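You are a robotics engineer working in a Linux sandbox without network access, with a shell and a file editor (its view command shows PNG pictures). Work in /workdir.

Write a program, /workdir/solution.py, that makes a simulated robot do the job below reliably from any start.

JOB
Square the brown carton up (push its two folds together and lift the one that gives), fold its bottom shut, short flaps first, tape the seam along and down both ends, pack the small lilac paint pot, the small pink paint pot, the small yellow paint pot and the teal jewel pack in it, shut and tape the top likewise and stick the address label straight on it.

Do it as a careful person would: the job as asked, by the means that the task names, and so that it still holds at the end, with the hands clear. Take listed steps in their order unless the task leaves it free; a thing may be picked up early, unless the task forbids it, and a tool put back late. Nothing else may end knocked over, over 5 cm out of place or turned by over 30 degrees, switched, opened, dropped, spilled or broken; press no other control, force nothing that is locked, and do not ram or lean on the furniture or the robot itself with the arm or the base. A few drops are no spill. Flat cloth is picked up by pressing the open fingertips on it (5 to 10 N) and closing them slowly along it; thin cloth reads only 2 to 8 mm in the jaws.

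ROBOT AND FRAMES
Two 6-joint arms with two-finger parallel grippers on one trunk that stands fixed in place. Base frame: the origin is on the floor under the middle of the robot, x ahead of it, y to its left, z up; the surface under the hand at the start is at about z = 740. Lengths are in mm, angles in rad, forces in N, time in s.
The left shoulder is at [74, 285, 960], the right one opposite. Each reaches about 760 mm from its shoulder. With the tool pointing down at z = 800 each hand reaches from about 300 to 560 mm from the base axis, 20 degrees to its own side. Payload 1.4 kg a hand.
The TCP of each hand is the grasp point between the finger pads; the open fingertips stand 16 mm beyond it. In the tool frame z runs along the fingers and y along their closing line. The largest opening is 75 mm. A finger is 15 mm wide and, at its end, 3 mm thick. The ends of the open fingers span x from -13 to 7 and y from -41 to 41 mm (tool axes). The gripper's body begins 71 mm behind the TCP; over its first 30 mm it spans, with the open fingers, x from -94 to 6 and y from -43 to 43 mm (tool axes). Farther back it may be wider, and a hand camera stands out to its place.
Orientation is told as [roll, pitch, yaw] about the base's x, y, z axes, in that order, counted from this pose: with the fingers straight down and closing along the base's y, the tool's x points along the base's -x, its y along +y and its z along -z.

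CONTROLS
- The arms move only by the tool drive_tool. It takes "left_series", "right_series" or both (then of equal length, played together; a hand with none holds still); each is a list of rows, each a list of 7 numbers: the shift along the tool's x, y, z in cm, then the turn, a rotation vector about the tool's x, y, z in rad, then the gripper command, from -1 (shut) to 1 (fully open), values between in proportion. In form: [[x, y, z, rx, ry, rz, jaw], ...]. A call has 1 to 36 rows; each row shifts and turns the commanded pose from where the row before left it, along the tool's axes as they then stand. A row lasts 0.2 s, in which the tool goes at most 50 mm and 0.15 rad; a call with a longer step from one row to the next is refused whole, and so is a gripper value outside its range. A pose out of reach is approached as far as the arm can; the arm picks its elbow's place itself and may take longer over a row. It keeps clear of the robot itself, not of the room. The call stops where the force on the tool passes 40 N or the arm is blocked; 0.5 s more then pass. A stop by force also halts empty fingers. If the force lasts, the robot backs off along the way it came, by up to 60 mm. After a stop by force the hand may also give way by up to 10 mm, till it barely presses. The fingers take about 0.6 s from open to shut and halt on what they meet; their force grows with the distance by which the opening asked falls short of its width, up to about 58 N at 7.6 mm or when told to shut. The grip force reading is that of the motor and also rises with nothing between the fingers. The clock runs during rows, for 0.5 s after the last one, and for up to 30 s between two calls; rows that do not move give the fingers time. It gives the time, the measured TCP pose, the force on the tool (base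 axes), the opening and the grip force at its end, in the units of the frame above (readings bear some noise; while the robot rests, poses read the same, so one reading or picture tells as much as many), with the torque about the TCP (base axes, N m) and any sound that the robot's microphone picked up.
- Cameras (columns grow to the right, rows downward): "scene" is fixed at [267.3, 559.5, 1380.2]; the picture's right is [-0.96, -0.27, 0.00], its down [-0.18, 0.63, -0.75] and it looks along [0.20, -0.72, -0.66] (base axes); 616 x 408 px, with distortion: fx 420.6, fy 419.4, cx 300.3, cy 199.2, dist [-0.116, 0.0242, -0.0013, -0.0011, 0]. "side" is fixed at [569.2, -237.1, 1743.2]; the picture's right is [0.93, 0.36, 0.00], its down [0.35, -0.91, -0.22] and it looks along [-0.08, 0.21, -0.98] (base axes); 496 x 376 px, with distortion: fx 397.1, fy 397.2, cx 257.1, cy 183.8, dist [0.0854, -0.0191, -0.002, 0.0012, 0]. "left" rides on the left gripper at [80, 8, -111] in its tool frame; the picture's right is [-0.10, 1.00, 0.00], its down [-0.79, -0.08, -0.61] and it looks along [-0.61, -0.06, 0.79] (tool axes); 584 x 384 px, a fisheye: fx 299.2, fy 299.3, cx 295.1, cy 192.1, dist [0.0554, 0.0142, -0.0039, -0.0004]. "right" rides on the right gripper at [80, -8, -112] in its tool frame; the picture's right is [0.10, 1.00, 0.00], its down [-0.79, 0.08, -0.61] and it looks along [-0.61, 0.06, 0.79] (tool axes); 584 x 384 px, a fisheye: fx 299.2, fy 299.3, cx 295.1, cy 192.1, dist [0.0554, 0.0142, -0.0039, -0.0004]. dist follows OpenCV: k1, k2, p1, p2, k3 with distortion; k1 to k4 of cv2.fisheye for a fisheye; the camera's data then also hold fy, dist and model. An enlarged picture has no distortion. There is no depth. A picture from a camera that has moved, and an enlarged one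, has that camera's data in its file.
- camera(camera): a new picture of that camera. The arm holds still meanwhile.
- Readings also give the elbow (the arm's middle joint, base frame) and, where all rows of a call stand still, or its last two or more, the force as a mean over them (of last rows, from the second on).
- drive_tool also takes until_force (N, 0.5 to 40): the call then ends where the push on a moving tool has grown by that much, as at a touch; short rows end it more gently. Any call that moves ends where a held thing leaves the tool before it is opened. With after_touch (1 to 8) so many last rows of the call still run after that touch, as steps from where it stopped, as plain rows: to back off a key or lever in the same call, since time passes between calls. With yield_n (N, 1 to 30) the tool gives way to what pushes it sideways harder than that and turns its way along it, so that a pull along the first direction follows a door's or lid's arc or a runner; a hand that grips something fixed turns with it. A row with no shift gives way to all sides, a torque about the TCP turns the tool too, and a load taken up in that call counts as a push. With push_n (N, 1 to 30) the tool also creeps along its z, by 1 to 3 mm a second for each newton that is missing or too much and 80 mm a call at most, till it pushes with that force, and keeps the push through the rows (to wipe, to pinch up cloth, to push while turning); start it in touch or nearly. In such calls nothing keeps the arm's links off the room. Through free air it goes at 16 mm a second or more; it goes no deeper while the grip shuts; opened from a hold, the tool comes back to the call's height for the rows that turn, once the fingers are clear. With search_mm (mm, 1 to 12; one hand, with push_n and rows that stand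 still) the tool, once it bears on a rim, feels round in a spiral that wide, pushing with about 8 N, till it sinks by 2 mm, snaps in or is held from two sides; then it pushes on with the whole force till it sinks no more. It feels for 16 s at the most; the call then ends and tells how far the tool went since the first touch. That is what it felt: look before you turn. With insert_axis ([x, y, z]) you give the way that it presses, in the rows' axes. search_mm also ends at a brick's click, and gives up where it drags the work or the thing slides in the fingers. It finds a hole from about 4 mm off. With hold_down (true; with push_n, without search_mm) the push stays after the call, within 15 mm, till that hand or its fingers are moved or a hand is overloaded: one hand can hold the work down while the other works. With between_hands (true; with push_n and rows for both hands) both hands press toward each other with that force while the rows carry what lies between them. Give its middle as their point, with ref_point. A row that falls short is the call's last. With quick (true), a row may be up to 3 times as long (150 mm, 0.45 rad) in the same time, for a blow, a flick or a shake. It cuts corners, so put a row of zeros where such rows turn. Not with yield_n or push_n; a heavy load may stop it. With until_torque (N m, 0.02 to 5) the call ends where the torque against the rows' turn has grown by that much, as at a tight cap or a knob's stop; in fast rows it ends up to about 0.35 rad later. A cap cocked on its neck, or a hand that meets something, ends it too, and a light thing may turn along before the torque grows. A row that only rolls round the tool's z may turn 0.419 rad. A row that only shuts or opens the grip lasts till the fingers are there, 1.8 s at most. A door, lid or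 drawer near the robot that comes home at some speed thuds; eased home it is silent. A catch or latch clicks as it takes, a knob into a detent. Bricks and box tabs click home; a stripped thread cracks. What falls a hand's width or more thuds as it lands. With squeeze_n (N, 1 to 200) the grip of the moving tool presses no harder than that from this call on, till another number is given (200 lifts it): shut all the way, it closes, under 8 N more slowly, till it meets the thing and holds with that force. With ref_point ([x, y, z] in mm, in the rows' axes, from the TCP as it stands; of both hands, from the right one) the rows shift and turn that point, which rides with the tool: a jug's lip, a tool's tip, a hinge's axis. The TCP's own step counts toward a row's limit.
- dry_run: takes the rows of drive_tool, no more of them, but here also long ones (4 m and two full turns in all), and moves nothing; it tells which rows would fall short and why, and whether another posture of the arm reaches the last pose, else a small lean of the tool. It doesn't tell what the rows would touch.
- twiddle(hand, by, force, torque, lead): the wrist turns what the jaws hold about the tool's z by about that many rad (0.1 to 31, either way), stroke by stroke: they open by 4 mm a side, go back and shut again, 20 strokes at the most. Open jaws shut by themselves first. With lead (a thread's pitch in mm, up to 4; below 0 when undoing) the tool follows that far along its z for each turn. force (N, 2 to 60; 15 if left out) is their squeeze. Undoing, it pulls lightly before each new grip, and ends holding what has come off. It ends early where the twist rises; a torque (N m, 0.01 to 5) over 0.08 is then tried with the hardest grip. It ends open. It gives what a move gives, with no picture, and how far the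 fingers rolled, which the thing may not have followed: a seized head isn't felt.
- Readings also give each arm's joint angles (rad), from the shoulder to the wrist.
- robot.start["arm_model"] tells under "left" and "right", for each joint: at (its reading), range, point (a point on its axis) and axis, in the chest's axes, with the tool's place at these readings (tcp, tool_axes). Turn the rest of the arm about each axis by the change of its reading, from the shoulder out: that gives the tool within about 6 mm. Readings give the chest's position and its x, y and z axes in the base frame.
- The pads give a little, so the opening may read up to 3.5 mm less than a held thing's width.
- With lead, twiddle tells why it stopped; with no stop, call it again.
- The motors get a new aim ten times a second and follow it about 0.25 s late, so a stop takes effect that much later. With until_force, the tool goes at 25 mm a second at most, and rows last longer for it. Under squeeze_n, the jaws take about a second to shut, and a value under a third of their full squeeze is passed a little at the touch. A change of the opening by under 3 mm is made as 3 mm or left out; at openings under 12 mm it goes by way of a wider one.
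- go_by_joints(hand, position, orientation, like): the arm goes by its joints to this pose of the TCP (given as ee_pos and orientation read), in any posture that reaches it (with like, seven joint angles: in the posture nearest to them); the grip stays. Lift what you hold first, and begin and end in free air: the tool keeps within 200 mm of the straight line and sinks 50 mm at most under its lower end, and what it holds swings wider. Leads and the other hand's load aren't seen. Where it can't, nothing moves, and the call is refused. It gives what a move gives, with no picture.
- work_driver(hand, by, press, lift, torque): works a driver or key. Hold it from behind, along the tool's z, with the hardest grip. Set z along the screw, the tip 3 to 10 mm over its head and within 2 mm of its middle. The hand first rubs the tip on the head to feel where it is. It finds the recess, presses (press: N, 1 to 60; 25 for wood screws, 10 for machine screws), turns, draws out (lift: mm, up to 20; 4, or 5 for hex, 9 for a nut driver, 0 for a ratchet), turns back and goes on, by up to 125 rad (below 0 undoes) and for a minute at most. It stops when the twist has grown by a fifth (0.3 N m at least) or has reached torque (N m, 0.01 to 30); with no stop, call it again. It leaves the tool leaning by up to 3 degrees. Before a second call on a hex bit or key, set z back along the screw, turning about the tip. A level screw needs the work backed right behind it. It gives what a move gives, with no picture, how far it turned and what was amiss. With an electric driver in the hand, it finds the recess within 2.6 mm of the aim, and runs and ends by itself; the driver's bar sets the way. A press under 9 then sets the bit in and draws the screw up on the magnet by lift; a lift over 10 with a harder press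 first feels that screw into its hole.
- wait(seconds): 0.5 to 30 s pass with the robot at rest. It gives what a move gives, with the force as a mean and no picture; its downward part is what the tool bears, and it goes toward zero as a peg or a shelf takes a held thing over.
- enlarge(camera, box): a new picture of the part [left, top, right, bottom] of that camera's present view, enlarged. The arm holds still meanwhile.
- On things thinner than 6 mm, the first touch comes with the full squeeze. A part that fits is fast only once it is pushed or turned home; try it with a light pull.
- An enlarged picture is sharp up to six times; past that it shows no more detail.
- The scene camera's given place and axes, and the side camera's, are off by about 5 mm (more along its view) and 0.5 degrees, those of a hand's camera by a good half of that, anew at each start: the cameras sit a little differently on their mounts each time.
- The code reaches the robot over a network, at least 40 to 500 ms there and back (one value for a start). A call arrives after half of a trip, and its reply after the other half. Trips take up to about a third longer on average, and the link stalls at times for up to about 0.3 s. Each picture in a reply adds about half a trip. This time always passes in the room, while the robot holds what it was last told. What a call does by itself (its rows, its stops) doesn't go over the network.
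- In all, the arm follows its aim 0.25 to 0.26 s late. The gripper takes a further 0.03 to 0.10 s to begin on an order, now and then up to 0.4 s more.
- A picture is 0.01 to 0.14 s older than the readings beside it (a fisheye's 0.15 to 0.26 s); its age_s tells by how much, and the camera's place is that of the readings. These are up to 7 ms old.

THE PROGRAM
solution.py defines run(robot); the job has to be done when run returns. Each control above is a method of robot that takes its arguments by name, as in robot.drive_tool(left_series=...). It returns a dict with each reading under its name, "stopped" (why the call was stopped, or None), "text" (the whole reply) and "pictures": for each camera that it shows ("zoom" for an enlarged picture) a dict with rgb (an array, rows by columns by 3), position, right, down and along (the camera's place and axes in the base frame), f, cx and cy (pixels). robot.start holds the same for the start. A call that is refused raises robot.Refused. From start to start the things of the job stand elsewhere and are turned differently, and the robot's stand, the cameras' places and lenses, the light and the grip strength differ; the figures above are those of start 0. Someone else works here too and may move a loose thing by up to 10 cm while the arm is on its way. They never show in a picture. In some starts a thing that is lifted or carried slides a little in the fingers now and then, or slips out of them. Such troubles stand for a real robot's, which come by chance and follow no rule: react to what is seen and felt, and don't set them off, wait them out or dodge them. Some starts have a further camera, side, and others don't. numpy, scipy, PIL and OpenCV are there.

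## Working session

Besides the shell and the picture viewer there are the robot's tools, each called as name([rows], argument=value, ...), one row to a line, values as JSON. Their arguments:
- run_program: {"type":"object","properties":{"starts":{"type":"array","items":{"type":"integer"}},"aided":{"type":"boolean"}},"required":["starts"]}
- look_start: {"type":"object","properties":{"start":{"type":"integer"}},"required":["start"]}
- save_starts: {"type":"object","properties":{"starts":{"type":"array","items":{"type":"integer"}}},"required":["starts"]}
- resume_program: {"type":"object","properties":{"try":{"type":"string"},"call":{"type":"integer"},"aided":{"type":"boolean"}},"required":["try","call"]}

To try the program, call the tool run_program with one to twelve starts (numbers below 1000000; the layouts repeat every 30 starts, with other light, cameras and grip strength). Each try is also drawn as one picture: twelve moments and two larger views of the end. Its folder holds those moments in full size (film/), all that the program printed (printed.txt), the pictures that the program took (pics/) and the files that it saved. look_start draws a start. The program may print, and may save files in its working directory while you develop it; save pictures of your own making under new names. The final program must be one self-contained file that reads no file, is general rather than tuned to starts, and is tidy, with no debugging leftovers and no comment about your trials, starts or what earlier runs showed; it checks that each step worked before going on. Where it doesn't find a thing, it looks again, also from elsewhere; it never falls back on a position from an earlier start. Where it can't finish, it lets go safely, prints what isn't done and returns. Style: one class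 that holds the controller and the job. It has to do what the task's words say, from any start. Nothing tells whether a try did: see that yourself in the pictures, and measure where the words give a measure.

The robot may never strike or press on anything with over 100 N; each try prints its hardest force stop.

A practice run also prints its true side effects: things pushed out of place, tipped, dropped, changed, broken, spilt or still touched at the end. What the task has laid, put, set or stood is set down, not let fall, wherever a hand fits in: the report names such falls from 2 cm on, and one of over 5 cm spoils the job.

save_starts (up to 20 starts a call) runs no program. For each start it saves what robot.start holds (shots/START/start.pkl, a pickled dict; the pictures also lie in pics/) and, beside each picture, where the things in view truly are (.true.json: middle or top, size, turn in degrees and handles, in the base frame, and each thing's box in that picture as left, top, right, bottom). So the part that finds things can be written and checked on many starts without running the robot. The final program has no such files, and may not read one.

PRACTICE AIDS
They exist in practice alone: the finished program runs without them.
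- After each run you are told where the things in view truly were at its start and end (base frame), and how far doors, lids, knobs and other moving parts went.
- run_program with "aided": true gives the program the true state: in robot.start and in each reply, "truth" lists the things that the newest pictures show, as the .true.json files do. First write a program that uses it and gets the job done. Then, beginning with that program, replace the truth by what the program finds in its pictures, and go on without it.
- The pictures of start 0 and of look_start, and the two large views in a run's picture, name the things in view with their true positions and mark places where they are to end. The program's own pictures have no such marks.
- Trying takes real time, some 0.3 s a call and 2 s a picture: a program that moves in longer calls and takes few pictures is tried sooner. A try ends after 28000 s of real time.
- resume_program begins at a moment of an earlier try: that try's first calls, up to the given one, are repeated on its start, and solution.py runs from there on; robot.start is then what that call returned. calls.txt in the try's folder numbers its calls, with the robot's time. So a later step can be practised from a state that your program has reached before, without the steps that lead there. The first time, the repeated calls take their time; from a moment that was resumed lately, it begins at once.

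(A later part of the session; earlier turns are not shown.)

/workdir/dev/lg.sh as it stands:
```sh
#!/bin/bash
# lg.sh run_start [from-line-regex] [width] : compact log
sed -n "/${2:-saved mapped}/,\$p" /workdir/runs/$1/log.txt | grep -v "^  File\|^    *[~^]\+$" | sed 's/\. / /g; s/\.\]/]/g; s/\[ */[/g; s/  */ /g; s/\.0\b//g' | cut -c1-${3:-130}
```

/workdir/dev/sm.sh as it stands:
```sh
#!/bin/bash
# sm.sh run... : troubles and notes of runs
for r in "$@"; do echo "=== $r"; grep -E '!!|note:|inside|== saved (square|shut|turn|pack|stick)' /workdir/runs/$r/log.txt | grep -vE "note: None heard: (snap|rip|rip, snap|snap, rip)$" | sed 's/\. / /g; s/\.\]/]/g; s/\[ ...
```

run_program(starts=[99,100,102,104,108,110,112,113], aided=true)

```text
start 99: the program ran to its end; ended at 1426 s after 920 calls; force stops 0; side effects: none; picture: runs/112_start99/film.png
truly, at the start (base frame, mm): brown carton middle [451.0, -1.0, 742.0], turned -104.0 degrees; small lilac paint pot middle [575.0, -399.0, 759.0], turned -88.0 degrees; brown carton inside top [408.0, 10.0, 818.0], turned -104.0 degrees; small pink paint pot middle [415.0, -318.0, 759.0], turned 46.0 degrees; small yellow paint pot middle [252.0, -390.0, 759.0], turned -180.0 degrees; teal jewel pack middle [292.0, -300.0, 753.0], turned 10.0 degrees; address label middle [573.0, -283.0, 815.0], turned -95.0 degrees; brown carton front bottom flap middle [365.0, 21.0, 742.0], turned to 0.0 degrees (shut 90.0, open 0.0); brown carton left bottom flap middle [378.0, 54.0, 748.0], turned to 0.0 degrees (shut 90.0, open 0.0); brown carton back bottom flap middle [328.0, -124.0, 751.0], turned to 0.0 degrees (shut 90.0, open 0.0); brown carton right bottom flap middle [323.0, -159.0, 744.0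], turned to -0.0 degrees (shut 90.0, open 0.0); brown carton left wall middle [460.0, 33.0, 748.0], turned to 2.0 degrees (shut 90.0, open 0.0); brown carton right wall middle [405.0, -180.0, 744.0], turned to 2.0 degrees (shut 90.0, open 0.0); brown carton back wall middle [414.0, -146.0, 751.0], turned to 178.0 degrees (shut 90.0, open 0.0); brown carton left top flap middle [542.0, 12.0, 748.0], turned to 0.0 degrees (shut 90.0, open 0.0); red tape gun middle [391.0, 267.0, 769.0], turned 11.0 degrees
truly, at the end (base frame, mm): brown carton middle [432.0, -65.0, 792.0], turned -161.0 degrees; address label middle [418.0, -19.0, 845.0], turned -71.0 degrees; red tape gun middle [392.0, 266.0, 769.0], turned 11.0 degrees; brown carton back wall middle [378.0, 79.0, 792.0], turned to 91.3 degrees (shut 90.0, open 0.0); brown carton back top flap middle [391.0, 43.0, 843.0], turned to 90.3 degrees (shut 90.0, open 0.0); brown carton right top flap middle [336.0, -17.0, 839.0], turned to 90.0 degrees (shut 90.0, open 0.0); brown carton right wall middle [300.0, -30.0, 792.0], turned to 88.7 degrees (shut 90.0, open 0.0); folded teal t-shirt middle [563.0, 496.0, 771.0], turned -89.0 degrees; brown carton front top flap middle [420.0, -29.0, 843.0], turned to 90.2 degrees (shut 90.0, open 0.0)
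truly, parts that move: brown carton front bottom flap turns from 90 (shut) to 0 (open) degrees: 0 at the start, -1.5 to 90.4 on the way, 90 at the end; brown carton left bottom flap turns from 90 (shut) to 0 (open) degrees: 0 at the start, 0 to 162.3 on the way, 89.7 at the end; brown carton back bottom flap turns from 90 (shut) to 0 (open) degrees: 0 at the start, -1 to 90.4 on the way, 90 at the end; brown carton right bottom flap turns from 90 (shut) to 0 (open) degrees: -0 at the start, -0 to 166.6 on the way, 89.7 at the end; brown carton left wall turns from 90 (shut) to 0 (open) degrees: 2 at the start, 2 to 135 on the way, 88.7 at the end; brown carton right wall turns from 90 (shut) to 0 (open) degrees: 2 at the start, 2 to 135 on the way, 88.7 at the end; brown carton back wall turns from 90 (shut) to 0 (open) degrees: 178 at the start, 45 to 178 on the way, 91.3 at the end; brown carton left top flap turns from 90 (shut) to 0 (open) degrees: 0 at the start, -1.5 to 167.8 on the way, 94.7 at the end
The parcel is packed, taped and labelled.

start 100: the program ran to its end; ended at 1450 s after 782 calls; force stops 0; side effects: none; picture: runs/112_start100/film.png
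truly, at the start (base frame, mm): brown carton middle [524.0, 26.0, 742.0], turned -82.0 degrees; small lilac paint pot middle [468.0, -292.0, 759.0], turned 54.0 degrees; brown carton inside top [480.0, 20.0, 818.0], turned -82.0 degrees; small pink paint pot middle [399.0, -383.0, 759.0], turned -94.0 degrees; small yellow paint pot middle [388.0, -279.0, 759.0], turned -143.0 degrees; teal jewel pack middle [579.0, -412.0, 753.0], turned -94.0 degrees; address label middle [664.0, -290.0, 815.0], turned -89.0 degrees; brown carton left bottom flap middle [435.0, 50.0, 748.0], turned to 0.0 degrees (shut 90.0, open 0.0); brown carton front bottom flap middle [436.0, 14.0, 742.0], turned to 0.0 degrees (shut 90.0, open 0.0); brown carton back bottom flap middle [456.0, -134.0, 751.0], turned to 0.0 degrees (shut 90.0, open 0.0); brown carton left wall middle [519.0, 61.0, 748.0], turned to 2.0 degrees (shut 90.0, open 0.0); brown carton right bottom flap middle [465.0, -168.0, 744.0], turned to -0.0 degrees (shut 90.0, open 0.0); brown carton back wall middle [544.0, -122.0, 751.0], turned to 178.0 degrees (shut 90.0, open 0.0); brown carton left top flap middle [603.0, 73.0, 748.0], turned to 0.0 degrees (shut 90.0, open 0.0); brown carton front top flap middle [612.0, 38.0, 742.0], turned to 0.0 degrees (shut 90.0, open 0.0); brown carton back top flap middle [632.0, -110.0, 751.0], turned to 0.0 degrees (shut 90.0, open 0.0)
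truly, at the end (base frame, mm): brown carton middle [469.0, -94.0, 792.0], turned -131.0 degrees; small lilac paint pot middle [392.0, -270.0, 762.0], turned 131.0 degrees; brown carton inside top [412.0, -43.0, 748.0], turned -131.0 degrees; small pink paint pot middle [388.0, -17.0, 766.0], turned -133.0 degrees; small yellow paint pot middle [408.0, -102.0, 769.0], turned 39.0 degrees; teal jewel pack middle [579.0, -412.0, 753.0], turned -94.0 degrees; address label middle [664.0, -290.0, 815.0], turned -89.0 degrees; brown carton right top flap middle [335.0, -130.0, 877.0], turned to -1.4 degrees (shut 90.0, open 0.0); brown carton right wall middle [336.0, -129.0, 792.0], turned to 87.7 degrees (shut 90.0, open 0.0); brown carton front top flap middle [469.0, -94.0, 881.0], turned to -0.4 degrees (shut 90.0, open 0.0); brown carton right bottom flap middle [360.0, -99.0, 746.0], turned to 89.9 degrees (shut 90.0, open 0.0); brown carton back top flap middle [350.0, 3.0, 881.0], turned to 0.6 degrees (shut 90.0, open 0.0); red tape gun middle [538.0, 263.0, 769.0], turned 9.0 degrees
truly, parts that move: brown carton left bottom flap turns from 90 (shut) to 0 (open) degrees: 0 at the start, 0 to 165.1 on the way, 89.9 at the end; brown carton front bottom flap turns from 90 (shut) to 0 (open) degrees: 0 at the start, 0 to 90.5 on the way, 90.2 at the end; brown carton back bottom flap turns from 90 (shut) to 0 (open) degrees: 0 at the start, -0.2 to 90.6 on the way, 90.2 at the end; brown carton left wall turns from 90 (shut) to 0 (open) degrees: 2 at the start, 2 to 135 on the way, 87.7 at the end; brown carton right bottom flap turns from 90 (shut) to 0 (open) degrees: -0 at the start, -0 to 168.2 on the way, 89.9 at the end; brown carton back wall turns from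 90 (shut) to 0 (open) degrees: 178 at the start, 45 to 178 on the way, 92.3 at the end; brown carton left top flap turns from 90 (shut) to 0 (open) degrees: 0 at the start, -0.5 to 1.4 on the way, -0.5 at the end; brown carton front top flap turns from 90 (shut) to 0 (open) degrees: 0 at the start, -1.6 to 9.2 on the way, -0.4 at the end
Trying to pack the goods: the lilac pot is not to be seen
Trying to pack the goods: the lilac pot is not to be seen
Trying to pack the goods: the lilac pot is not to be seen
Not done: pack the goods, shut and tape the top, stick the label on

start 102: the program ran to its end; ended at 2300 s after 1263 calls; force stops 0; side effects: none; picture: runs/112_start102/film.png
truly, at the start (base frame, mm): brown carton middle [421.0, 219.0, 742.0], turned -38.0 degrees; small lilac paint pot middle [605.0, -66.0, 759.0], turned -57.0 degrees; brown carton inside top [393.0, 184.0, 818.0], turned -38.0 degrees; small pink paint pot middle [467.0, -82.0, 759.0], turned 165.0 degrees; small yellow paint pot middle [756.0, -78.0, 759.0], turned 25.0 degrees; teal jewel pack middle [653.0, -182.0, 753.0], turned -66.0 degrees; address label middle [667.0, -14.0, 815.0], turned -47.0 degrees; brown carton left bottom flap middle [341.0, 173.0, 748.0], turned to 0.0 degrees (shut 90.0, open 0.0); brown carton front bottom flap middle [366.0, 149.0, 742.0], turned to 0.0 degrees (shut 90.0, open 0.0); brown carton left wall middle [393.0, 241.0, 748.0], turned to 2.0 degrees (shut 90.0, open 0.0); brown carton back bottom flap middle [485.0, 57.0, 751.0], turned to 0.0 degrees (shut 90.0, open 0.0); brown carton left top flap middle [445.0, 308.0, 748.0], turned to 0.0 degrees (shut 90.0, open 0.0); brown carton front top flap middle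 [475.0, 289.0, 742.0], turned to 0.0 degrees (shut 90.0, open 0.0); red tape gun middle [277.0, 383.0, 769.0], turned 54.0 degrees; brown carton back wall middle [539.0, 127.0, 751.0], turned to 178.0 degrees (shut 90.0, open 0.0); brown carton right bottom flap middle [515.0, 39.0, 744.0], turned to -0.0 degrees (shut 90.0, open 0.0)
truly, at the end (base frame, mm): brown carton middle [443.0, -16.0, 792.0], turned -150.0 degrees; address label middle [421.0, 24.0, 845.0], turned -60.0 degrees; red tape gun middle [277.0, 382.0, 769.0], turned 54.0 degrees; folded teal t-shirt middle [189.0, 607.0, 771.0], turned -44.0 degrees; folded teal t-shirt middle [193.0, 617.0, 750.0], turned -46.0 degrees; brown carton back wall middle [363.0, 116.0, 792.0], turned to 91.9 degrees (shut 90.0, open 0.0); brown carton back top flap middle [382.0, 82.0, 843.0], turned to 90.3 degrees (shut 90.0, open 0.0); brown carton right top flap middle [339.0, 15.0, 837.0], turned to 93.3 degrees (shut 90.0, open 0.0); brown carton left top flap middle [468.0, 85.0, 839.0], turned to 90.0 degrees (shut 90.0, open 0.0); brown carton right wall middle [306.0, -5.0, 792.0], turned to 88.1 degrees (shut 90.0, open 0.0)
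truly, parts that move: brown carton left bottom flap turns from 90 (shut) to 0 (open) degrees: 0 at the start, 0 to 159.5 on the way, 89.7 at the end; brown carton front bottom flap turns from 90 (shut) to 0 (open) degrees: 0 at the start, 0 to 90.4 on the way, 90 at the end; brown carton left wall turns from 90 (shut) to 0 (open) degrees: 2 at the start, 2 to 135 on the way, 88.1 at the end; brown carton back bottom flap turns from 90 (shut) to 0 (open) degrees: 0 at the start, 0 to 90.5 on the way, 90 at the end; brown carton left top flap turns from 90 (shut) to 0 (open) degrees: 0 at the start, -1.4 to 149.1 on the way, 90 at the end; brown carton front top flap turns from 90 (shut) to 0 (open) degrees: 0 at the start, -0.2 to 90.4 on the way, 90.3 at the end; brown carton back wall turns from 90 (shut) to 0 (open) degrees: 178 at the start, 45 to 178 on the way, 91.9 at the end; brown carton right bottom flap turns from 90 (shut) to 0 (open) degrees: -0 at the start, -0.1 to 166.4 on the way, 89.7 at the end
Taping once more: the tape does not stick all along
Taping once more: the tape does not stick down the far wall
Taping once more: the tape does not take
The parcel is packed, taped and labelled.

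start 104: the program ran to its end; ended at 1653 s after 951 calls; force stops 0; side effects: none; picture: runs/112_start104/film.png
truly, at the start (base frame, mm): brown carton middle [416.0, 211.0, 742.0], turned -45.0 degrees; small lilac paint pot middle [641.0, 3.0, 759.0], turned -165.0 degrees; brown carton inside top [384.0, 179.0, 818.0], turned -45.0 degrees; small pink paint pot middle [621.0, -259.0, 759.0], turned -101.0 degrees; small yellow paint pot middle [716.0, -121.0, 759.0], turned -36.0 degrees; teal jewel pack middle [532.0, -160.0, 753.0], turned 174.0 degrees; address label middle [748.0, 13.0, 815.0], turned -45.0 degrees; brown carton left bottom flap middle [331.0, 175.0, 748.0], turned to 0.0 degrees (shut 90.0, open 0.0); brown carton front bottom flap middle [353.0, 148.0, 742.0], turned to 0.0 degrees (shut 90.0, open 0.0); brown carton left wall middle [391.0, 236.0, 748.0], turned to 2.0 degrees (shut 90.0, open 0.0); brown carton back bottom flap middle [459.0, 42.0, 751.0], turned to 0.0 degrees (shut 90.0, open 0.0); brown carton right bottom flap middle [487.0, 20.0, 744.0], turned to -0.0 degrees (shut 90.0, open 0.0); brown carton back wall middle [522.0, 105.0, 751.0], turned to 178.0 degrees (shut 90.0, open 0.0); brown carton left top flap middle [451.0, 296.0, 748.0], turned to 0.0 degrees (shut 90.0, open 0.0); brown carton front top flap middle [479.0, 274.0, 742.0], turned to 0.0 degrees (shut 90.0, open 0.0); red tape gun middle [264.0, 354.0, 769.0], turned 55.0 degrees
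truly, at the end (base frame, mm): brown carton middle [454.0, -37.0, 792.0], turned -155.0 degrees; address label middle [434.0, 5.0, 845.0], turned -65.0 degrees; red tape gun middle [262.0, 359.0, 769.0], turned 54.0 degrees; folded teal t-shirt middle [189.0, 607.0, 771.0], turned -44.0 degrees; folded teal t-shirt middle [193.0, 617.0, 750.0], turned -46.0 degrees; brown carton back wall middle [387.0, 101.0, 792.0], turned to 91.8 degrees (shut 90.0, open 0.0); brown carton back top flap middle [402.0, 66.0, 843.0], turned to 90.2 degrees (shut 90.0, open 0.0); brown carton right wall middle [319.0, -15.0, 792.0], turned to 88.2 degrees (shut 90.0, open 0.0); brown carton right top flap middle [353.0, 2.0, 839.0], turned to 89.9 degrees (shut 90.0, open 0.0)
truly, parts that move: brown carton left bottom flap turns from 90 (shut) to 0 (open) degrees: 0 at the start, 0 to 161.7 on the way, 89.7 at the end; brown carton front bottom flap turns from 90 (shut) to 0 (open) degrees: 0 at the start, 0 to 90.5 on the way, 90 at the end; brown carton left wall turns from 90 (shut) to 0 (open) degrees: 2 at the start, 2 to 135 on the way, 88.2 at the end; brown carton back bottom flap turns from 90 (shut) to 0 (open) degrees: 0 at the start, -0.1 to 90.4 on the way, 90 at the end; brown carton right bottom flap turns from 90 (shut) to 0 (open) degrees: -0 at the start, -0 to 163.6 on the way, 89.7 at the end; brown carton back wall turns from 90 (shut) to 0 (open) degrees: 178 at the start, 45 to 178 on the way, 91.8 at the end; brown carton left top flap turns from 90 (shut) to 0 (open) degrees: 0 at the start, -1.5 to 163.1 on the way, 93 at the end; brown carton front top flap turns from 90 (shut) to 0 (open) degrees: 0 at the start, 0 to 90 on the way, 90 at the end
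The parcel is packed, taped and labelled.

start 108: the program ran to its end; ended at 2142 s after 1201 calls; force stops 0; side effects: none; picture: runs/112_start108/film.png
truly, at the start (base frame, mm): brown carton middle [509.0, -22.0, 742.0], turned -100.0 degrees; small lilac paint pot middle [370.0, -329.0, 759.0], turned 95.0 degrees; brown carton inside top [465.0, -14.0, 818.0], turned -100.0 degrees; small pink paint pot middle [297.0, -229.0, 759.0], turned -137.0 degrees; small yellow paint pot middle [472.0, -331.0, 759.0], turned 10.0 degrees; teal jewel pack middle [389.0, -432.0, 753.0], turned 148.0 degrees; address label middle [496.0, -452.0, 815.0], turned -97.0 degrees; brown carton front bottom flap middle [421.0, -7.0, 742.0], turned to 0.0 degrees (shut 90.0, open 0.0); brown carton left bottom flap middle [431.0, 27.0, 748.0], turned to 0.0 degrees (shut 90.0, open 0.0); brown carton back bottom flap middle [396.0, -155.0, 751.0], turned to 0.0 degrees (shut 90.0, open 0.0); brown carton left wall middle [515.0, 13.0, 748.0], turned to 2.0 degrees (shut 90.0, open 0.0); brown carton back wall middle [483.0, -170.0, 751.0], turned to 178.0 degrees (shut 90.0, open 0.0); label feeder middle [522.0, -455.0, 777.0], turned -97.0 degrees; brown carton left top flap middle [599.0, -2.0, 748.0], turned to 0.0 degrees (shut 90.0, open 0.0); brown carton front top flap middle [596.0, -37.0, 742.0], turned to 0.0 degrees (shut 90.0, open 0.0); red tape gun middle [481.0, 215.0, 769.0], turned 8.0 degrees
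truly, at the end (base frame, mm): brown carton middle [437.0, -70.0, 792.0], turned -157.0 degrees; address label middle [422.0, -30.0, 845.0], turned -66.0 degrees; label feeder middle [522.0, -455.0, 777.0], turned -97.0 degrees; brown carton right wall middle [302.0, -45.0, 792.0], turned to 88.2 degrees (shut 90.0, open 0.0); brown carton right top flap middle [337.0, -29.0, 837.0], turned to 93.3 degrees (shut 90.0, open 0.0); red tape gun middle [481.0, 213.0, 769.0], turned 8.0 degrees; brown carton back wall middle [372.0, 69.0, 792.0], turned to 91.8 degrees (shut 90.0, open 0.0); brown carton back top flap middle [388.0, 34.0, 843.0], turned to 90.4 degrees (shut 90.0, open 0.0); brown carton front top flap middle [422.0, -35.0, 843.0], turned to 90.1 degrees (shut 90.0, open 0.0)
truly, parts that move: brown carton front bottom flap turns from 90 (shut) to 0 (open) degrees: 0 at the start, -1.2 to 90.5 on the way, 90 at the end; brown carton left bottom flap turns from 90 (shut) to 0 (open) degrees: 0 at the start, 0 to 165.1 on the way, 89.7 at the end; brown carton back bottom flap turns from 90 (shut) to 0 (open) degrees: 0 at the start, -1.5 to 90.4 on the way, 90 at the end; brown carton left wall turns from 90 (shut) to 0 (open) degrees: 2 at the start, 2 to 135 on the way, 88.2 at the end; brown carton back wall turns from 90 (shut) to 0 (open) degrees: 178 at the start, 45 to 178 on the way, 91.8 at the end; brown carton left top flap turns from 90 (shut) to 0 (open) degrees: 0 at the start, -1.5 to 165.1 on the way, 94.3 at the end; brown carton front top flap turns from 90 (shut) to 0 (open) degrees: 0 at the start, -3.4 to 90.1 on the way, 90.1 at the end; brown carton back top flap turns from 90 (shut) to 0 (open) degrees: 0 at the start, -2 to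 90.6 on the way, 90.4 at the end
Taping once more: the tape does not stick down the far wall
Trying to shut and tape the bottom: the left arm is held up on its way
The parcel is packed, taped and labelled.

start 110: the program ran to its end; ended at 1560 s after 928 calls; force stops 0; side effects: none; picture: runs/112_start110/film.png
truly, at the start (base frame, mm): brown carton middle [468.0, 110.0, 742.0], turned -95.0 degrees; small lilac paint pot middle [425.0, -227.0, 759.0], turned 95.0 degrees; brown carton inside top [423.0, 115.0, 818.0], turned -95.0 degrees; small pink paint pot middle [504.0, -353.0, 759.0], turned 108.0 degrees; small yellow paint pot middle [345.0, -191.0, 759.0], turned 84.0 degrees; teal jewel pack middle [366.0, -338.0, 753.0], turned -40.0 degrees; address label middle [612.0, -308.0, 815.0], turned -125.0 degrees; brown carton back bottom flap middle [365.0, -30.0, 751.0], turned to 0.0 degrees (shut 90.0, open 0.0); brown carton front bottom flap middle [379.0, 119.0, 742.0], turned to 0.0 degrees (shut 90.0, open 0.0); brown carton left bottom flap middle [386.0, 153.0, 748.0], turned to 0.0 degrees (shut 90.0, open 0.0); brown carton right bottom flap middle [365.0, -66.0, 744.0], turned to -0.0 degrees (shut 90.0, open 0.0); brown carton back wall middle [453.0, -39.0, 751.0], turned to 178.0 degrees (shut 90.0, open 0.0); brown carton right wall middle [450.0, -74.0, 744.0], turned to 2.0 degrees (shut 90.0, open 0.0); brown carton left wall middle [471.0, 145.0, 748.0], turned to 2.0 degrees (shut 90.0, open 0.0); brown carton back top flap middle [542.0, -47.0, 751.0], turned to 0.0 degrees (shut 90.0, open 0.0); brown carton front top flap middle [556.0, 102.0, 742.0], turned to 0.0 degrees (shut 90.0, open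 0.0)
truly, at the end (base frame, mm): brown carton middle [432.0, -70.0, 792.0], turned -159.0 degrees; address label middle [419.0, -25.0, 845.0], turned -70.0 degrees; red tape gun middle [481.0, 334.0, 769.0], turned 10.0 degrees; brown carton back wall middle [373.0, 72.0, 792.0], turned to 91.8 degrees (shut 90.0, open 0.0); brown carton right top flap middle [333.0, -24.0, 838.0], turned to 92.2 degrees (shut 90.0, open 0.0); brown carton right wall middle [298.0, -39.0, 792.0], turned to 88.2 degrees (shut 90.0, open 0.0); brown carton back top flap middle [387.0, 36.0, 843.0], turned to 90.3 degrees (shut 90.0, open 0.0); brown carton front top flap middle [418.0, -35.0, 843.0], turned to 90.4 degrees (shut 90.0, open 0.0)
truly, parts that move: brown carton back bottom flap turns from 90 (shut) to 0 (open) degrees: 0 at the start, -0.2 to 90.5 on the way, 90 at the end; brown carton front bottom flap turns from 90 (shut) to 0 (open) degrees: 0 at the start, -0.1 to 90.5 on the way, 90 at the end; brown carton left bottom flap turns from 90 (shut) to 0 (open) degrees: 0 at the start, 0 to 166.2 on the way, 89.7 at the end; brown carton right bottom flap turns from 90 (shut) to 0 (open) degrees: -0 at the start, -0 to 166.3 on the way, 89.7 at the end; brown carton back wall turns from 90 (shut) to 0 (open) degrees: 178 at the start, 45 to 178 on the way, 91.8 at the end; brown carton right wall turns from 90 (shut) to 0 (open) degrees: 2 at the start, 2 to 135 on the way, 88.2 at the end; brown carton left wall turns from 90 (shut) to 0 (open) degrees: 2 at the start, 2 to 135 on the way, 88.2 at the end; brown carton back top flap turns from 90 (shut) to 0 (open) degrees: 0 at the start, -0.7 to 90.5 on the way, 90.3 at the end
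The parcel is packed, taped and labelled.

start 112: the program ran to its end; ended at 2274 s after 1414 calls; force stops 0; side effects: none; picture: runs/112_start112/film.png
truly, at the start (base frame, mm): brown carton middle [406.0, -51.0, 742.0], turned -81.0 degrees; small lilac paint pot middle [291.0, -332.0, 759.0], turned 138.0 degrees; brown carton inside top [362.0, -59.0, 818.0], turned -81.0 degrees; small pink paint pot middle [391.0, -459.0, 759.0], turned -128.0 degrees; small yellow paint pot middle [410.0, -371.0, 759.0], turned 48.0 degrees; teal jewel pack middle [271.0, -424.0, 753.0], turned -109.0 degrees; address label middle [574.0, -350.0, 815.0], turned -90.0 degrees; brown carton left bottom flap middle [316.0, -30.0, 748.0], turned to 0.0 degrees (shut 90.0, open 0.0); brown carton front bottom flap middle [318.0, -66.0, 742.0], turned to 0.0 degrees (shut 90.0, open 0.0); brown carton left wall middle [400.0, -17.0, 748.0], turned to 2.0 degrees (shut 90.0, open 0.0); brown carton back bottom flap middle [342.0, -214.0, 751.0], turned to 0.0 degrees (shut 90.0, open 0.0); brown carton left top flap middle [484.0, -3.0, 748.0], turned to 0.0 degrees (shut 90.0, open 0.0); brown carton front top flap middle [493.0, -37.0, 742.0], turned to 0.0 degrees (shut 90.0, open 0.0); brown carton back wall middle [430.0, -199.0, 751.0], turned to 178.0 degrees (shut 90.0, open 0.0); brown carton back top flap middle [517.0, -185.0, 751.0], turned to 0.0 degrees (shut 90.0, open 0.0); red tape gun middle [387.0, 277.0, 769.0], turned 8.0 degrees
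truly, at the end (base frame, mm): brown carton middle [428.0, -39.0, 792.0], turned -156.0 degrees; address label middle [408.0, 6.0, 845.0], turned -67.0 degrees; red tape gun middle [386.0, 280.0, 769.0], turned 9.0 degrees; brown carton back wall middle [361.0, 100.0, 792.0], turned to 92.3 degrees (shut 90.0, open 0.0); brown carton back top flap middle [376.0, 65.0, 843.0], turned to 90.3 degrees (shut 90.0, open 0.0); brown carton right top flap middle [326.0, 2.0, 838.0], turned to 92.3 degrees (shut 90.0, open 0.0); brown carton right wall middle [292.0, -14.0, 792.0], turned to 87.7 degrees (shut 90.0, open 0.0); folded teal t-shirt middle [563.0, 496.0, 771.0], turned -89.0 degrees; brown carton left top flap middle [462.0, 59.0, 836.0], turned to 94.0 degrees (shut 90.0, open 0.0)
truly, parts that move: brown carton left bottom flap turns from 90 (shut) to 0 (open) degrees: 0 at the start, 0 to 163.3 on the way, 89.7 at the end; brown carton front bottom flap turns from 90 (shut) to 0 (open) degrees: 0 at the start, -1.5 to 90.4 on the way, 90 at the end; brown carton left wall turns from 90 (shut) to 0 (open) degrees: 2 at the start, 2 to 135 on the way, 87.7 at the end; brown carton back bottom flap turns from 90 (shut) to 0 (open) degrees: 0 at the start, -1.5 to 90.4 on the way, 90 at the end; brown carton left top flap turns from 90 (shut) to 0 (open) degrees: 0 at the start, -1.5 to 165.9 on the way, 94 at the end; brown carton front top flap turns from 90 (shut) to 0 (open) degrees: 0 at the start, -1.3 to 90.5 on the way, 90.4 at the end; brown carton back wall turns from 90 (shut) to 0 (open) degrees: 178 at the start, 45 to 178 on the way, 92.3 at the end; brown carton back top flap turns from 90 (shut) to 0 (open) degrees: 0 at the start, -1.6 to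 90.4 on the way, 90.3 at the end
Taping once more: the tape does not stick down the far wall
Taping once more: the tape does not stick all along
Taping once more: the tape does not take
Taping once more: the tape does not stick down the far wall
Taping once more: the tape does not stick all along
Trying to shut and tape the bottom: the tape does not stick
Taping once more: the tape does not stick all along
Taping once more: the tape does not stick all along
Taping once more: the tape does not stick all along
The parcel is packed, taped and labelled.

start 113: the program ran to its end; ended at 1393 s after 933 calls; force stops 0; side effects: none; picture: runs/112_start113/film.png
truly, at the start (base frame, mm): brown carton middle [502.0, 52.0, 742.0], turned -85.0 degrees; small lilac paint pot middle [349.0, -264.0, 759.0], turned 151.0 degrees; brown carton inside top [458.0, 48.0, 818.0], turned -85.0 degrees; small pink paint pot middle [428.0, -306.0, 759.0], turned -83.0 degrees; small yellow paint pot middle [345.0, -174.0, 759.0], turned 159.0 degrees; teal jewel pack middle [411.0, -447.0, 753.0], turned 169.0 degrees; address label middle [644.0, -280.0, 815.0], turned -97.0 degrees; brown carton back bottom flap middle [426.0, -105.0, 751.0], turned to 0.0 degrees (shut 90.0, open 0.0); brown carton front bottom flap middle [414.0, 45.0, 742.0], turned to 0.0 degrees (shut 90.0, open 0.0); brown carton left bottom flap middle [415.0, 80.0, 748.0], turned to 0.0 degrees (shut 90.0, open 0.0); brown carton back wall middle [514.0, -98.0, 751.0], turned to 178.0 degrees (shut 90.0, open 0.0); brown carton left wall middle [499.0, 87.0, 748.0], turned to 2.0 degrees (shut 90.0, open 0.0); brown carton back top flap middle [603.0, -91.0, 751.0],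 turned to 0.0 degrees (shut 90.0, open 0.0); brown carton left top flap middle [584.0, 94.0, 748.0], turned to 0.0 degrees (shut 90.0, open 0.0); label feeder middle [670.0, -283.0, 777.0], turned -97.0 degrees; brown carton front top flap middle [591.0, 59.0, 742.0], turned to 0.0 degrees (shut 90.0, open 0.0)
truly, at the end (base frame, mm): brown carton middle [447.0, -57.0, 792.0], turned -162.0 degrees; address label middle [432.0, -11.0, 845.0], turned -71.0 degrees; red tape gun middle [500.0, 271.0, 769.0], turned 9.0 degrees; brown carton back wall middle [395.0, 87.0, 792.0], turned to 91.5 degrees (shut 90.0, open 0.0); brown carton back top flap middle [407.0, 51.0, 843.0], turned to 90.2 degrees (shut 90.0, open 0.0); brown carton right top flap middle [351.0, -7.0, 839.0], turned to 89.9 degrees (shut 90.0, open 0.0); brown carton right wall middle [315.0, -20.0, 792.0], turned to 88.5 degrees (shut 90.0, open 0.0)
truly, parts that move: brown carton back bottom flap turns from 90 (shut) to 0 (open) degrees: 0 at the start, -1.3 to 90.4 on the way, 90 at the end; brown carton front bottom flap turns from 90 (shut) to 0 (open) degrees: 0 at the start, -1.2 to 90.4 on the way, 90 at the end; brown carton left bottom flap turns from 90 (shut) to 0 (open) degrees: 0 at the start, 0 to 165.1 on the way, 89.7 at the end; brown carton back wall turns from 90 (shut) to 0 (open) degrees: 178 at the start, 45 to 178 on the way, 91.5 at the end; brown carton left wall turns from 90 (shut) to 0 (open) degrees: 2 at the start, 2 to 135 on the way, 88.5 at the end; brown carton back top flap turns from 90 (shut) to 0 (open) degrees: 0 at the start, 0 to 90.3 on the way, 90.2 at the end; brown carton left top flap turns from 90 (shut) to 0 (open) degrees: 0 at the start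, -1.5 to 149.1 on the way, 89.9 at the end; brown carton front top flap turns from 90 (shut) to 0 (open) degrees: 0 at the start, -3.7 to 90.2 on the way, 90.2 at the end
The parcel is packed, taped and labelled.
```

```bash
cd /workdir; dev/sm.sh 112_start{99,100,102,104,108,110,112,113}
```

```text
=== 112_start99
square up 170 t 323.6; 
#228 note: None right hand OOR: row 8 (row 8: the arm would meet the robot's body; short by 15.0 mm and 0.052 rad)
shut bottom 370 t 631.4; turn over 400 t 676.7; 
 inside yellow [-28 -30 765] jewel [-48 37 760] 10° pink [25 38 765] lilac [27 -32 765]
pack goods 651 t 988.6; shut top 826 t 1263.1; stick on 874 t 1363.5; 
=== 112_start100
square up 125 t 328.4; 
#183 note: None right hand OOR: row 9 (row 9: the arm would meet the robot's body; short by 8.0 mm and 0.017 rad)
shut bottom 373 t 799.3; turn over 422 t 879.6; 
!! TROUBLE pack the goods Trouble('the lilac pot is not to be seen') [('pack', 2451), ('_put', 2774), ('put_in', 2427), ('take', 1500), ('locate', 1276)]
!! TROUBLE pack the goods Trouble('the lilac pot is not to be seen') [('pack', 2451), ('_put', 2774), ('put_in', 2427), ('take', 1500), ('locate', 1276)]
!! TROUBLE pack the goods Trouble('the lilac pot is not to be seen') [('pack', 2451), ('_put', 2774), ('put_in', 2427), ('take', 1500), ('locate', 1276)]
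=== 112_start102
square up 279 t 607.5; shut bottom 492 t 991.5; turn over 541 t 1064.7; 
 inside pink [-27 -36 765] lilac [-25 38 765] jewel [48 33 760] -4° yellow [26 -38 765]
pack goods 841 t 1503.4; 
!! tape pass failed: the tape does not stick all along
!! tape pass failed: the tape does not stick down the far wall
!! tape pass failed: the tape does not take
shut top 1167 t 2103.5; stick on 1218 t 2221.1; 
=== 112_start104
square up 174 t 363.2; shut bottom 371 t 707.6; turn over 401 t 760.1; 
 inside jewel [-48 -34 760] 1° pink [-28 32 765] lilac [26 35 766] yellow [24 -37 765]
pack goods 679 t 1147.5; shut top 858 t 1464.5; stick on 907 t 1577.2; 
=== 112_start108
#46 note: 'stopped in row 3 (right hand): the held thing left the tool; the commanded pose is now the measured one' stopped in row 3 (right hand): the held thing left the
square up 190 t 413.6; 
!! tape pass failed: the tape does not stick down the far wall
#444 note: None left hand OOR: row 10 (row 10: the arm would meet the other arm; short by 11.0 mm and 0.052 rad)
#446 note: None left hand OOR: row 1 (row 1: the arm would meet the other arm; short by 23.0 mm and 0.087 rad)
#448 note: None left hand OOR: row 1 (row 1: the arm would meet the other arm; short by 23.0 mm and 0.087 rad)
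!! TROUBLE shut and tape the bottom HeldUp('the left arm is held up on its way') [('tape', 2301), ('ready_gun', 2134), ('fetch_gun', 2095), ('grasp_gun', 2045), ('approac
shut bottom 575 t 1104.0; turn over 624 t 1178.2; 
 inside yellow [-27 -35 765] lilac [-29 32 765] pink [23 35 765] jewel [36 -34 760] 0°
pack goods 902 t 1596.9; shut top 1098 t 1943.8; stick on 1149 t 2061.4; 
=== 112_start110
square up 173 t 352.7; shut bottom 376 t 691.7; turn over 406 t 742.1; 
 inside yellow [-25 -42 765] jewel [-42 36 760] 0° lilac [22 38 765] pink [27 -32 765]
pack goods 655 t 1075.1; shut top 831 t 1379.5; stick on 882 t 1489.6; 
=== 112_start112
square up 125 t 279.9; 
!! tape pass failed: the tape does not stick down the far wall
!! tape pass failed: the tape does not stick all along
!! tape pass failed: the tape does not take
!! tape pass failed: the tape does not stick down the far wall
!! tape pass failed: the tape does not stick all along
!! TROUBLE shut and tape the bottom Trouble('the tape does not stick') [('close', 2321), ('tape', 2311)]
!! tape pass failed: the tape does not stick all along
!! tape pass failed: the tape does not stick all along
!! tape pass failed: the tape does not stick all along
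shut bottom 851 t 1438.8; turn over 881 t 1487.5; 
 inside lilac [-24 -39 765] jewel [-42 36 760] 1° yellow [22 39 765] pink [25 -32 765]
pack goods 1137 t 1808.7; shut top 1318 t 2102.1; stick on 1368 t 2208.2; 
=== 112_start113
square up 148 t 308.0; shut bottom 356 t 611.9; turn over 405 t 670.5; 
 inside yellow [-31 -33 765] pink [-24 39 765] jewel [37 30 760] -2° lilac [26 -36 765]
pack goods 660 t 964.1; shut top 837 t 1229.1; stick on 887 t 1331.2; 
```

```bash
cd /workdir; cat src/g_goods.py
```

```text
    # ------------------------------------------------------------ the goods

    @staticmethod
    def grasping(hand, name, azimuth, tilt, sideways=0):
        R = lean(azimuth, sideways, tilt)
        way = Way(UP * 773, R, 64, STILL)
        if name == 'jewel pack':
            skew = wrap(azimuth, 180)
            way = Way(UP * (758 + abs(sideways) / 2) - 9 * heading(azimuth - skew), R, min(66 + abs(skew) / 2, OPEN), STILL)
        above = shifted(way, UP * 55 - R[:, 2] * 15)
        return [above], [shifted(way, UP * 30)], [way], [shifted(way, UP * 22, jaw=0)]

    def grasps(self, name, place, most=90):
        """The styles in which to take a thing, tilted by so much at the most; first those that suit its packing."""
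        ahead = bearing(place.at - BASE['right']) - place.yaw
        if name == 'jewel pack':
            square = ahead - wrap(ahead, 180)
            styles = itertools.product([square + d for d in (0, 15, -15, 30, -30)] + [square + 180], range(-24, 61, 8), (0, 12, -12))
            cost = lambda azimuth, tilt, sideways: abs(tilt - 14) + 1.5 * abs(wrap(azimuth, 180)) + 1.5 * abs(sideways)
        else:
            styles = itertools.product([ahead + d for d in range(-75, 76, 15)], range(-18, 65, 6), (0, 15, -15))
            cost = lambda azimuth, tilt, sideways: abs(tilt - 16) + .15 * abs(azimuth - ahead) + 5 * abs(sideways)
        return [(name, *style) for style in sorted(styles, key=lambda style: cost(*style)) if style[1] <= most]

    @staticmethod
    def dragging(hand, top, shift, R):
        """A fingertip presses on a thing's top, behind its middle, and draws it along."""
        way = touch(top * UP - 9 * unit(shift), R, -UP)
        drawn = [shifted(way, shift * share, force=2 * unit(shift) - 3 * UP) for share in (.05, .5, 1)]
        return ([shifted(way, 45 * UP + shift / 3)], [shifted(way, 12 * UP)], [way._replace(force=-3 * UP)], drawn,
                [shifted(way, shift), shifted(way, shift + 15 * UP), shifted(way, 1.3 * shift + 45 * UP)])

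    def draw_in(self, name):
        """Drag one of the goods that the right hand cannot grasp to where it does better."""
        place, top = self.places[name], 2 * self.middle(name)[2] - TABLE
        others = [b for other, parts in self.things.items() if other != name for b in parts]
        best, most, before = None, -8, self.access(name)
        for shift in np.c_[np.vstack([ring(70, count=14), ring(45, count=9)]), np.zeros(23)]:
            end = place._replace(at=place.at + turn('z', place.yaw) @ shift)
            gap = min(room(shell(sum(self.on_the_way(name, place, end, 0)[1:], [])), others).min() + 5, self.inset(end.at) - 30)
            after = self.access(name, place=end) if gap > 0 else before
            if after < before + 6:
                continue
            for h in HANDS:
                ahead, lack = bearing(place.at - BASE[h]) - place.yaw, min(AMPLE - min(after, AMPLE), 20) / 4
                task = {h: (self.dragging, [(top, shift, aim(ahead + d, tilt, roll))
                                            for tilt in (40, 57, 66, 75) for roll in (0, 60, -60, 90, -90) for d in (0, 15, -15)])}
                value = min(AMPLE, gap, self.rehearse(name, place, [task], floor=most + lack)[0]) - lack
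                if value > most + .1:
                    best, most = task, value
        if best is None:
            raise Trouble(f'the {name} is out of reach')
        plan = self.approach(name, best)
        self.follow(plan, 1, step=12)
        self.settle(*plan)
        self.follow(plan, 2, step=4, hold=2)
        self.follow(plan, 3, step=5, hold=2)
        self.follow(plan, 4, step=10)

    def take(self, name, depth=0):
        """Pick up one of the goods."""
        for _ in range(6):
            self.stand_by('left')
            self.watch('right', self.middle(name), 230)
            place = self.locate(name, ['right'])
            if self.access(name) < -4:
                self.draw_in(name)
                continue
            task = {'right': (self.grasping, self.grasps(name, place, STEEP if self.access(name, STEEP) >= 5 else 90))}
            if depth < 2:
                self.clear_for(name, task, depth + 1)
            plan = self.approach(name, task)
            self.follow(plan, 1, step=15)
            self.settle('right')
            self.follow(plan, 2, step=8)
            self.settle('right', tries=1)
            self.relieve('right')
            self.grip('right', 0, squeeze_n=14)
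            place, (p, R) = self.places[name], self.pose('right')
            if 36 < self.width('right') < 52:
                if name == 'jewel pack':
                    place = place._replace(yaw=place.yaw + wrap(bearing(R[:, 1]) - 90 - place.yaw, 180))
                place = place._replace(at=place.at - R[:, 1] * (1, 1, 0) * ((self.middle(name) - p) @ R[:, 1]))
                self.hold = hold_of(name, place, (p, R))
                self.held, self.cargo['right'] = (name, R.T @ turn('z', place.yaw)), self.hold[1]
                self.things.pop(name)
                self.follow(plan, 3, step=8, hold=2)
                if self.holds(name):
                    return
            else:
                self.grip('right', plan['right'][0][0].jaw)
                self.follow(plan, 0, step=15)
        raise Trouble(f'the {name} does not come up')

    def relieve(self, hand):
        """Let a hand that has met the table early stop pressing on it, so that its fingers can move."""
        short = self.pose(hand)[0][2] - self.goal[hand].p[2]
        if short > 3:
            self.move(**{hand: shifted(self.goal[hand], (short + 1) * UP)}, hold=1)

    def holds(self, name):
        """Whether the right hand still has it; if not, it is taken to lie under the hand."""
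        if self.width('right') > 30:
            return True
        self.held = self.cargo['right'] = None
        self.move(right=shifted(self.goal['right'], UP * 50, jaw=OPEN))
        self.note(name, self.places[name]._replace(at=self.goal['right'].p * (1, 1, 0)))
        return False

    def let_go(self):
        self.grip('right', 56)
        self.held = self.cargo['right'] = None

    def free_spots(self, name, passed, blocks, toward):
        """Places for one of the goods, out of the way of some spheres and blocks, each after its cost."""
        spots = MAP[::5, ::5].reshape(-1, 3)
        reach = norm((spots - BASE['right'])[:, :2])
        spots = spots[(self.inset(spots) > 42) & (reach > 200) & (reach < 620)]
        probes = np.c_[spots + UP * 760, np.full(len(spots), 42 if name == 'jewel pack' else 24)]
        others = [CHEST] + [b for other, parts in self.things.items() if other != name for b in parts]
        gap = np.min([clearance(probes, b) for b in others + blocks], 0)
        low = passed[passed[:, 2] - passed[:, 3] < 800]
        if len(low):
            gap = np.minimum(gap, (spatial.distance.cdist(probes[:, :2], low[:, :2]) - low[:, 3]).min(1) - probes[:, 3])
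        reach = norm((spots - BASE['right'])[:, :2])
        cost = (4 * np.maximum(55 - gap, 0) + 2 * np.maximum(reach - 440, 0) + 2 * np.maximum(290 - reach, 0)
                + 3 * np.maximum(270 - norm(spots - vec(*WORK, 0)), 0) + .2 * norm(spots - toward))
        return [(cost[k], spots[k]) for k in np.argsort(cost) if gap[k] > 15][:60]

    def setting(self, name, passed, blocks):
        """The legs by which the right hand sets what it holds down at the best free spot."""
        old, R, best, least = self.places[name].at, self.pose('right')[1], None, math.inf
        for (cost, spot), swing in itertools.product(self.free_spots(name, passed, blocks, old) + [(900, old)], (0, 30, -30, 60, -60)):
            G = turn('z', bearing(spot - BASE['right']) - bearing(old - BASE['right']) + swing) @ R
            way = Way(spot + UP * TABLE - G @ self.hold[0], G, 0, STILL, NOTHING)
            ways = shifted(way, UP * 55), shifted(way, UP * 14), shifted(way, UP * 1.5), shifted(way, UP * 50, jaw=56)
            floor = AMPLE - (least - cost) / 20
            with self.reserving(blocks):
                value = min(AMPLE, self.ease('right', [ways[0], ways[1]._replace(jaw=56), ways[3]], ('table', *HANDS), floor))
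            if value > floor:
                best, least = [[way] for way in ways], cost + 20 * (AMPLE - value)
        return best

    def set_down(self, passed=NOTHING, blocks=()):
        """Set what the right hand holds down at a free spot; False if it is lost on the way."""
        name, axes = self.held
        plan = {'right': self.setting(name, passed, list(blocks))}
        if not self.convey(name, plan['right'][0][0]):
            return False
        self.follow(plan, 1, step=12)
        self.settle('right', tries=1)
        self.follow(plan, 2, step=5)
        p, R = self.pose('right')
        self.let_go()
        self.note(name, Place((p + R @ self.hold[0]) * (1, 1, 0), bearing(R @ axes[:, 0])))
        self.follow(plan, 3, step=15)
        return True

    def relocate(self, name, passed, blocks, depth=0):
        """Set one of the goods down elsewhere, within easy reach."""
        for _ in range(3):
            self.take(name, depth)
            if self.set_down(passed, blocks):
                return
        raise Trouble(f'the {name} keeps slipping')

    def convey(self, name, way):
        """Carry what the right hand holds to a pose; False if it is lost on the way."""
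        inward = unit((BASE['right'] - self.goal['right'].p) * (1, 1, 0))
        lifts = [shifted(self.goal['right'], UP * 35 + inward * back) for back in (0, 15, 30, -15)]
        self.move(right=max(lifts, key=lambda lift: min(5, self.ease('right', [lift], ['table']))), step=12)
        for via in self.route('right', way):
            for _ in range(3):
                if not self.holds(name):
                    return False
                if not self.move(right=via, step=30, by_joints=True):
                    break
        return self.holds(name)

    @contextlib.contextmanager
    def reserving(self, blocks):
        self.things['reserved'] = blocks
        try:
            yield
        finally:
            del self.things['reserved']

    def access(self, name, tilt=90, place=None):
        """The room that there is to take one of the goods with the hand tilted by no more than so much."""
        place = place or self.places[name]
        return self.rehearse(name, place, [{'right': (self.grasping, self.grasps(name, place, tilt))}], (*GOODS, 'blank'))[0]

    def gather(self):
        """While the blank lies flat, move those of the goods that would be hard to get at beside the standing carton."""
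        places = self.usual(PACKING + (0, 1.6 * self.table.yaw), 50 - self.table.yaw / 2), self.usual(WORK + (25, 0), 25)
        blocks = [block(place.at, turn('z', place.yaw), (-120, -85, TABLE), (120, 85, 920)) for place in places]
        for name in sorted(GOODS, key=lambda name: norm(self.middle(name) - BASE['right'])):
            with self.reserving(blocks):
                later = self.access(name)
            if later < min(self.access(name) - 3, 9) or name in self.in_the_way(NOTHING, blocks):
                self.relocate(name, NOTHING, blocks)

    def make_room(self, passed, blocks, depth=0, spare=None):
        for name in self.in_the_way(passed, blocks):
            if name != spare:
                self.relocate(name, passed, blocks, depth)

    def clear_for(self, name, task, depth=0):
        if self.rehearse(name, self.places[name], [task])[0] < 3:
            self.make_room(self.rehearse(name, self.places[name], [task], GOODS)[1], [], depth, spare=name)

    def position(self, name, mover, ideal, swings, tasks, feet, sweep=0):
        """Clear a place at which some tasks can be done, and have the mover bring a thing there."""
        for bonus in (70, 100, 130, 160, 200, 250, 300, 300):
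            station, stop = self.choose_station(name, ideal, swings, tasks, feet, sweep, bonus)
            way = self.on_the_way(name, self.places[name], stop, 0, 9) + self.on_the_way(name, stop, station, sweep, 9)
            self.make_room(self.rehearse(name, station, tasks, GOODS)[1], sum(way, []))
            if station is self.places[name]:
                return
            mover(stop)
```

```bash
cd /workdir; dev/lg.sh 112_start100 'saved turn over' 150 | grep -v " T: " | sed -n 1,200p | grep -n "lilac\|put_in\|bring\|take\|inside\|now\|relocate\|set_down\|note" | head -70; grep -n "lilac" runs/112_start100/log.txt | head -12 | cut -c1-140
```

```text
5:#422 t880 >> bring (405 -58 35°)
14:#441 t914 >> put_in yellow pot 1
15:#441 t914 >>> take yellow pot
31: inside yellow [47 43 770]
35:#499 t1007 >> put_in pink pot -1
36:#499 t1007 >>> take pink pot
47: now pink [54 -13 806] yellow [47 43 770]
49: now pink [46 -31 782] yellow [47 42 770]
51: now pink [43 -33 770] yellow [44 43 770]
52: inside yellow [44 43 770] pink [43 -33 770]
55:#541 t1072 >> bring (405 -58 52°)
63:#566 t1117 >>> relocate lilac pot 0
64:#566 t1117 >>>> take lilac pot 0
65:#572 saw lilac pot (467 -291 -1°) m0.77 err [-1.3 0.6] 
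66:#577 saw lilac pot (467 -289 -1°) m0.79 err [-1 2.9] 
70:#584 t1153 >>>> set_down
71:#584 t1153 >>>>> convey lilac pot
95:#648 t1252 >> put_in lilac pot 1
96:#648 t1252 >>> take lilac pot
97:#654 saw lilac pot (471 -341 -10°) m0.55 err [-1.5 8.4] 
98:#659 t1269 >>>> inspect lilac pot
99:#665 saw lilac pot (473 -343 -10°) m0.50 err [-0.4 5.6] 
100:#666 saw lilac pot (473 -343 -10°) m0.50 err [-0.4 5.6] 
104:!! TROUBLE pack the goods Trouble('the lilac pot is not to be seen') [('pack', 2451), ('_put', 2774), ('put_in', 2427), ('take', 1500), ('locate', 127
109:#697 t1335 >> put_in lilac pot 1
110:#697 t1335 >>> take lilac pot
111:!! TROUBLE pack the goods Trouble('the lilac pot is not to be seen') [('pack', 2451), ('_put', 2774), ('put_in', 2427), ('take', 1500), ('locate', 127
116:#719 t1364 >> put_in lilac pot 1
117:#719 t1364 >>> take lilac pot
118:!! TROUBLE pack the goods Trouble('the lilac pot is not to be seen') [('pack', 2451), ('_put', 2774), ('put_in', 2427), ('take', 1500), ('locate', 127
3:#30   saw lilac pot (468 -294 -1°)  m0.88 err [-0.1 -2. ] 
365:#566 t1117 >>> relocate lilac pot 0
366:#566 t1117 >>>> take lilac pot 0
367:#572   saw lilac pot (467 -291 -1°)  m0.77 err [-1.3  0.6] 
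368:#577   saw lilac pot (467 -289 -1°)  m0.79 err [-1.   2.9] 
373:#584 t1153 >>>>> convey lilac pot
415:#648 t1252 >> put_in lilac pot 1
416:#648 t1252 >>> take lilac pot
417:#654   saw lilac pot (471 -341 -10°)  m0.55 err [-1.5  8.4] 
418:#659 t1269 >>>> inspect lilac pot
419:#665   saw lilac pot (473 -343 -10°)  m0.50 err [-0.4  5.6] 
420:#666   saw lilac pot (473 -343 -10°)  m0.50 err [-0.4  5.6] 
```

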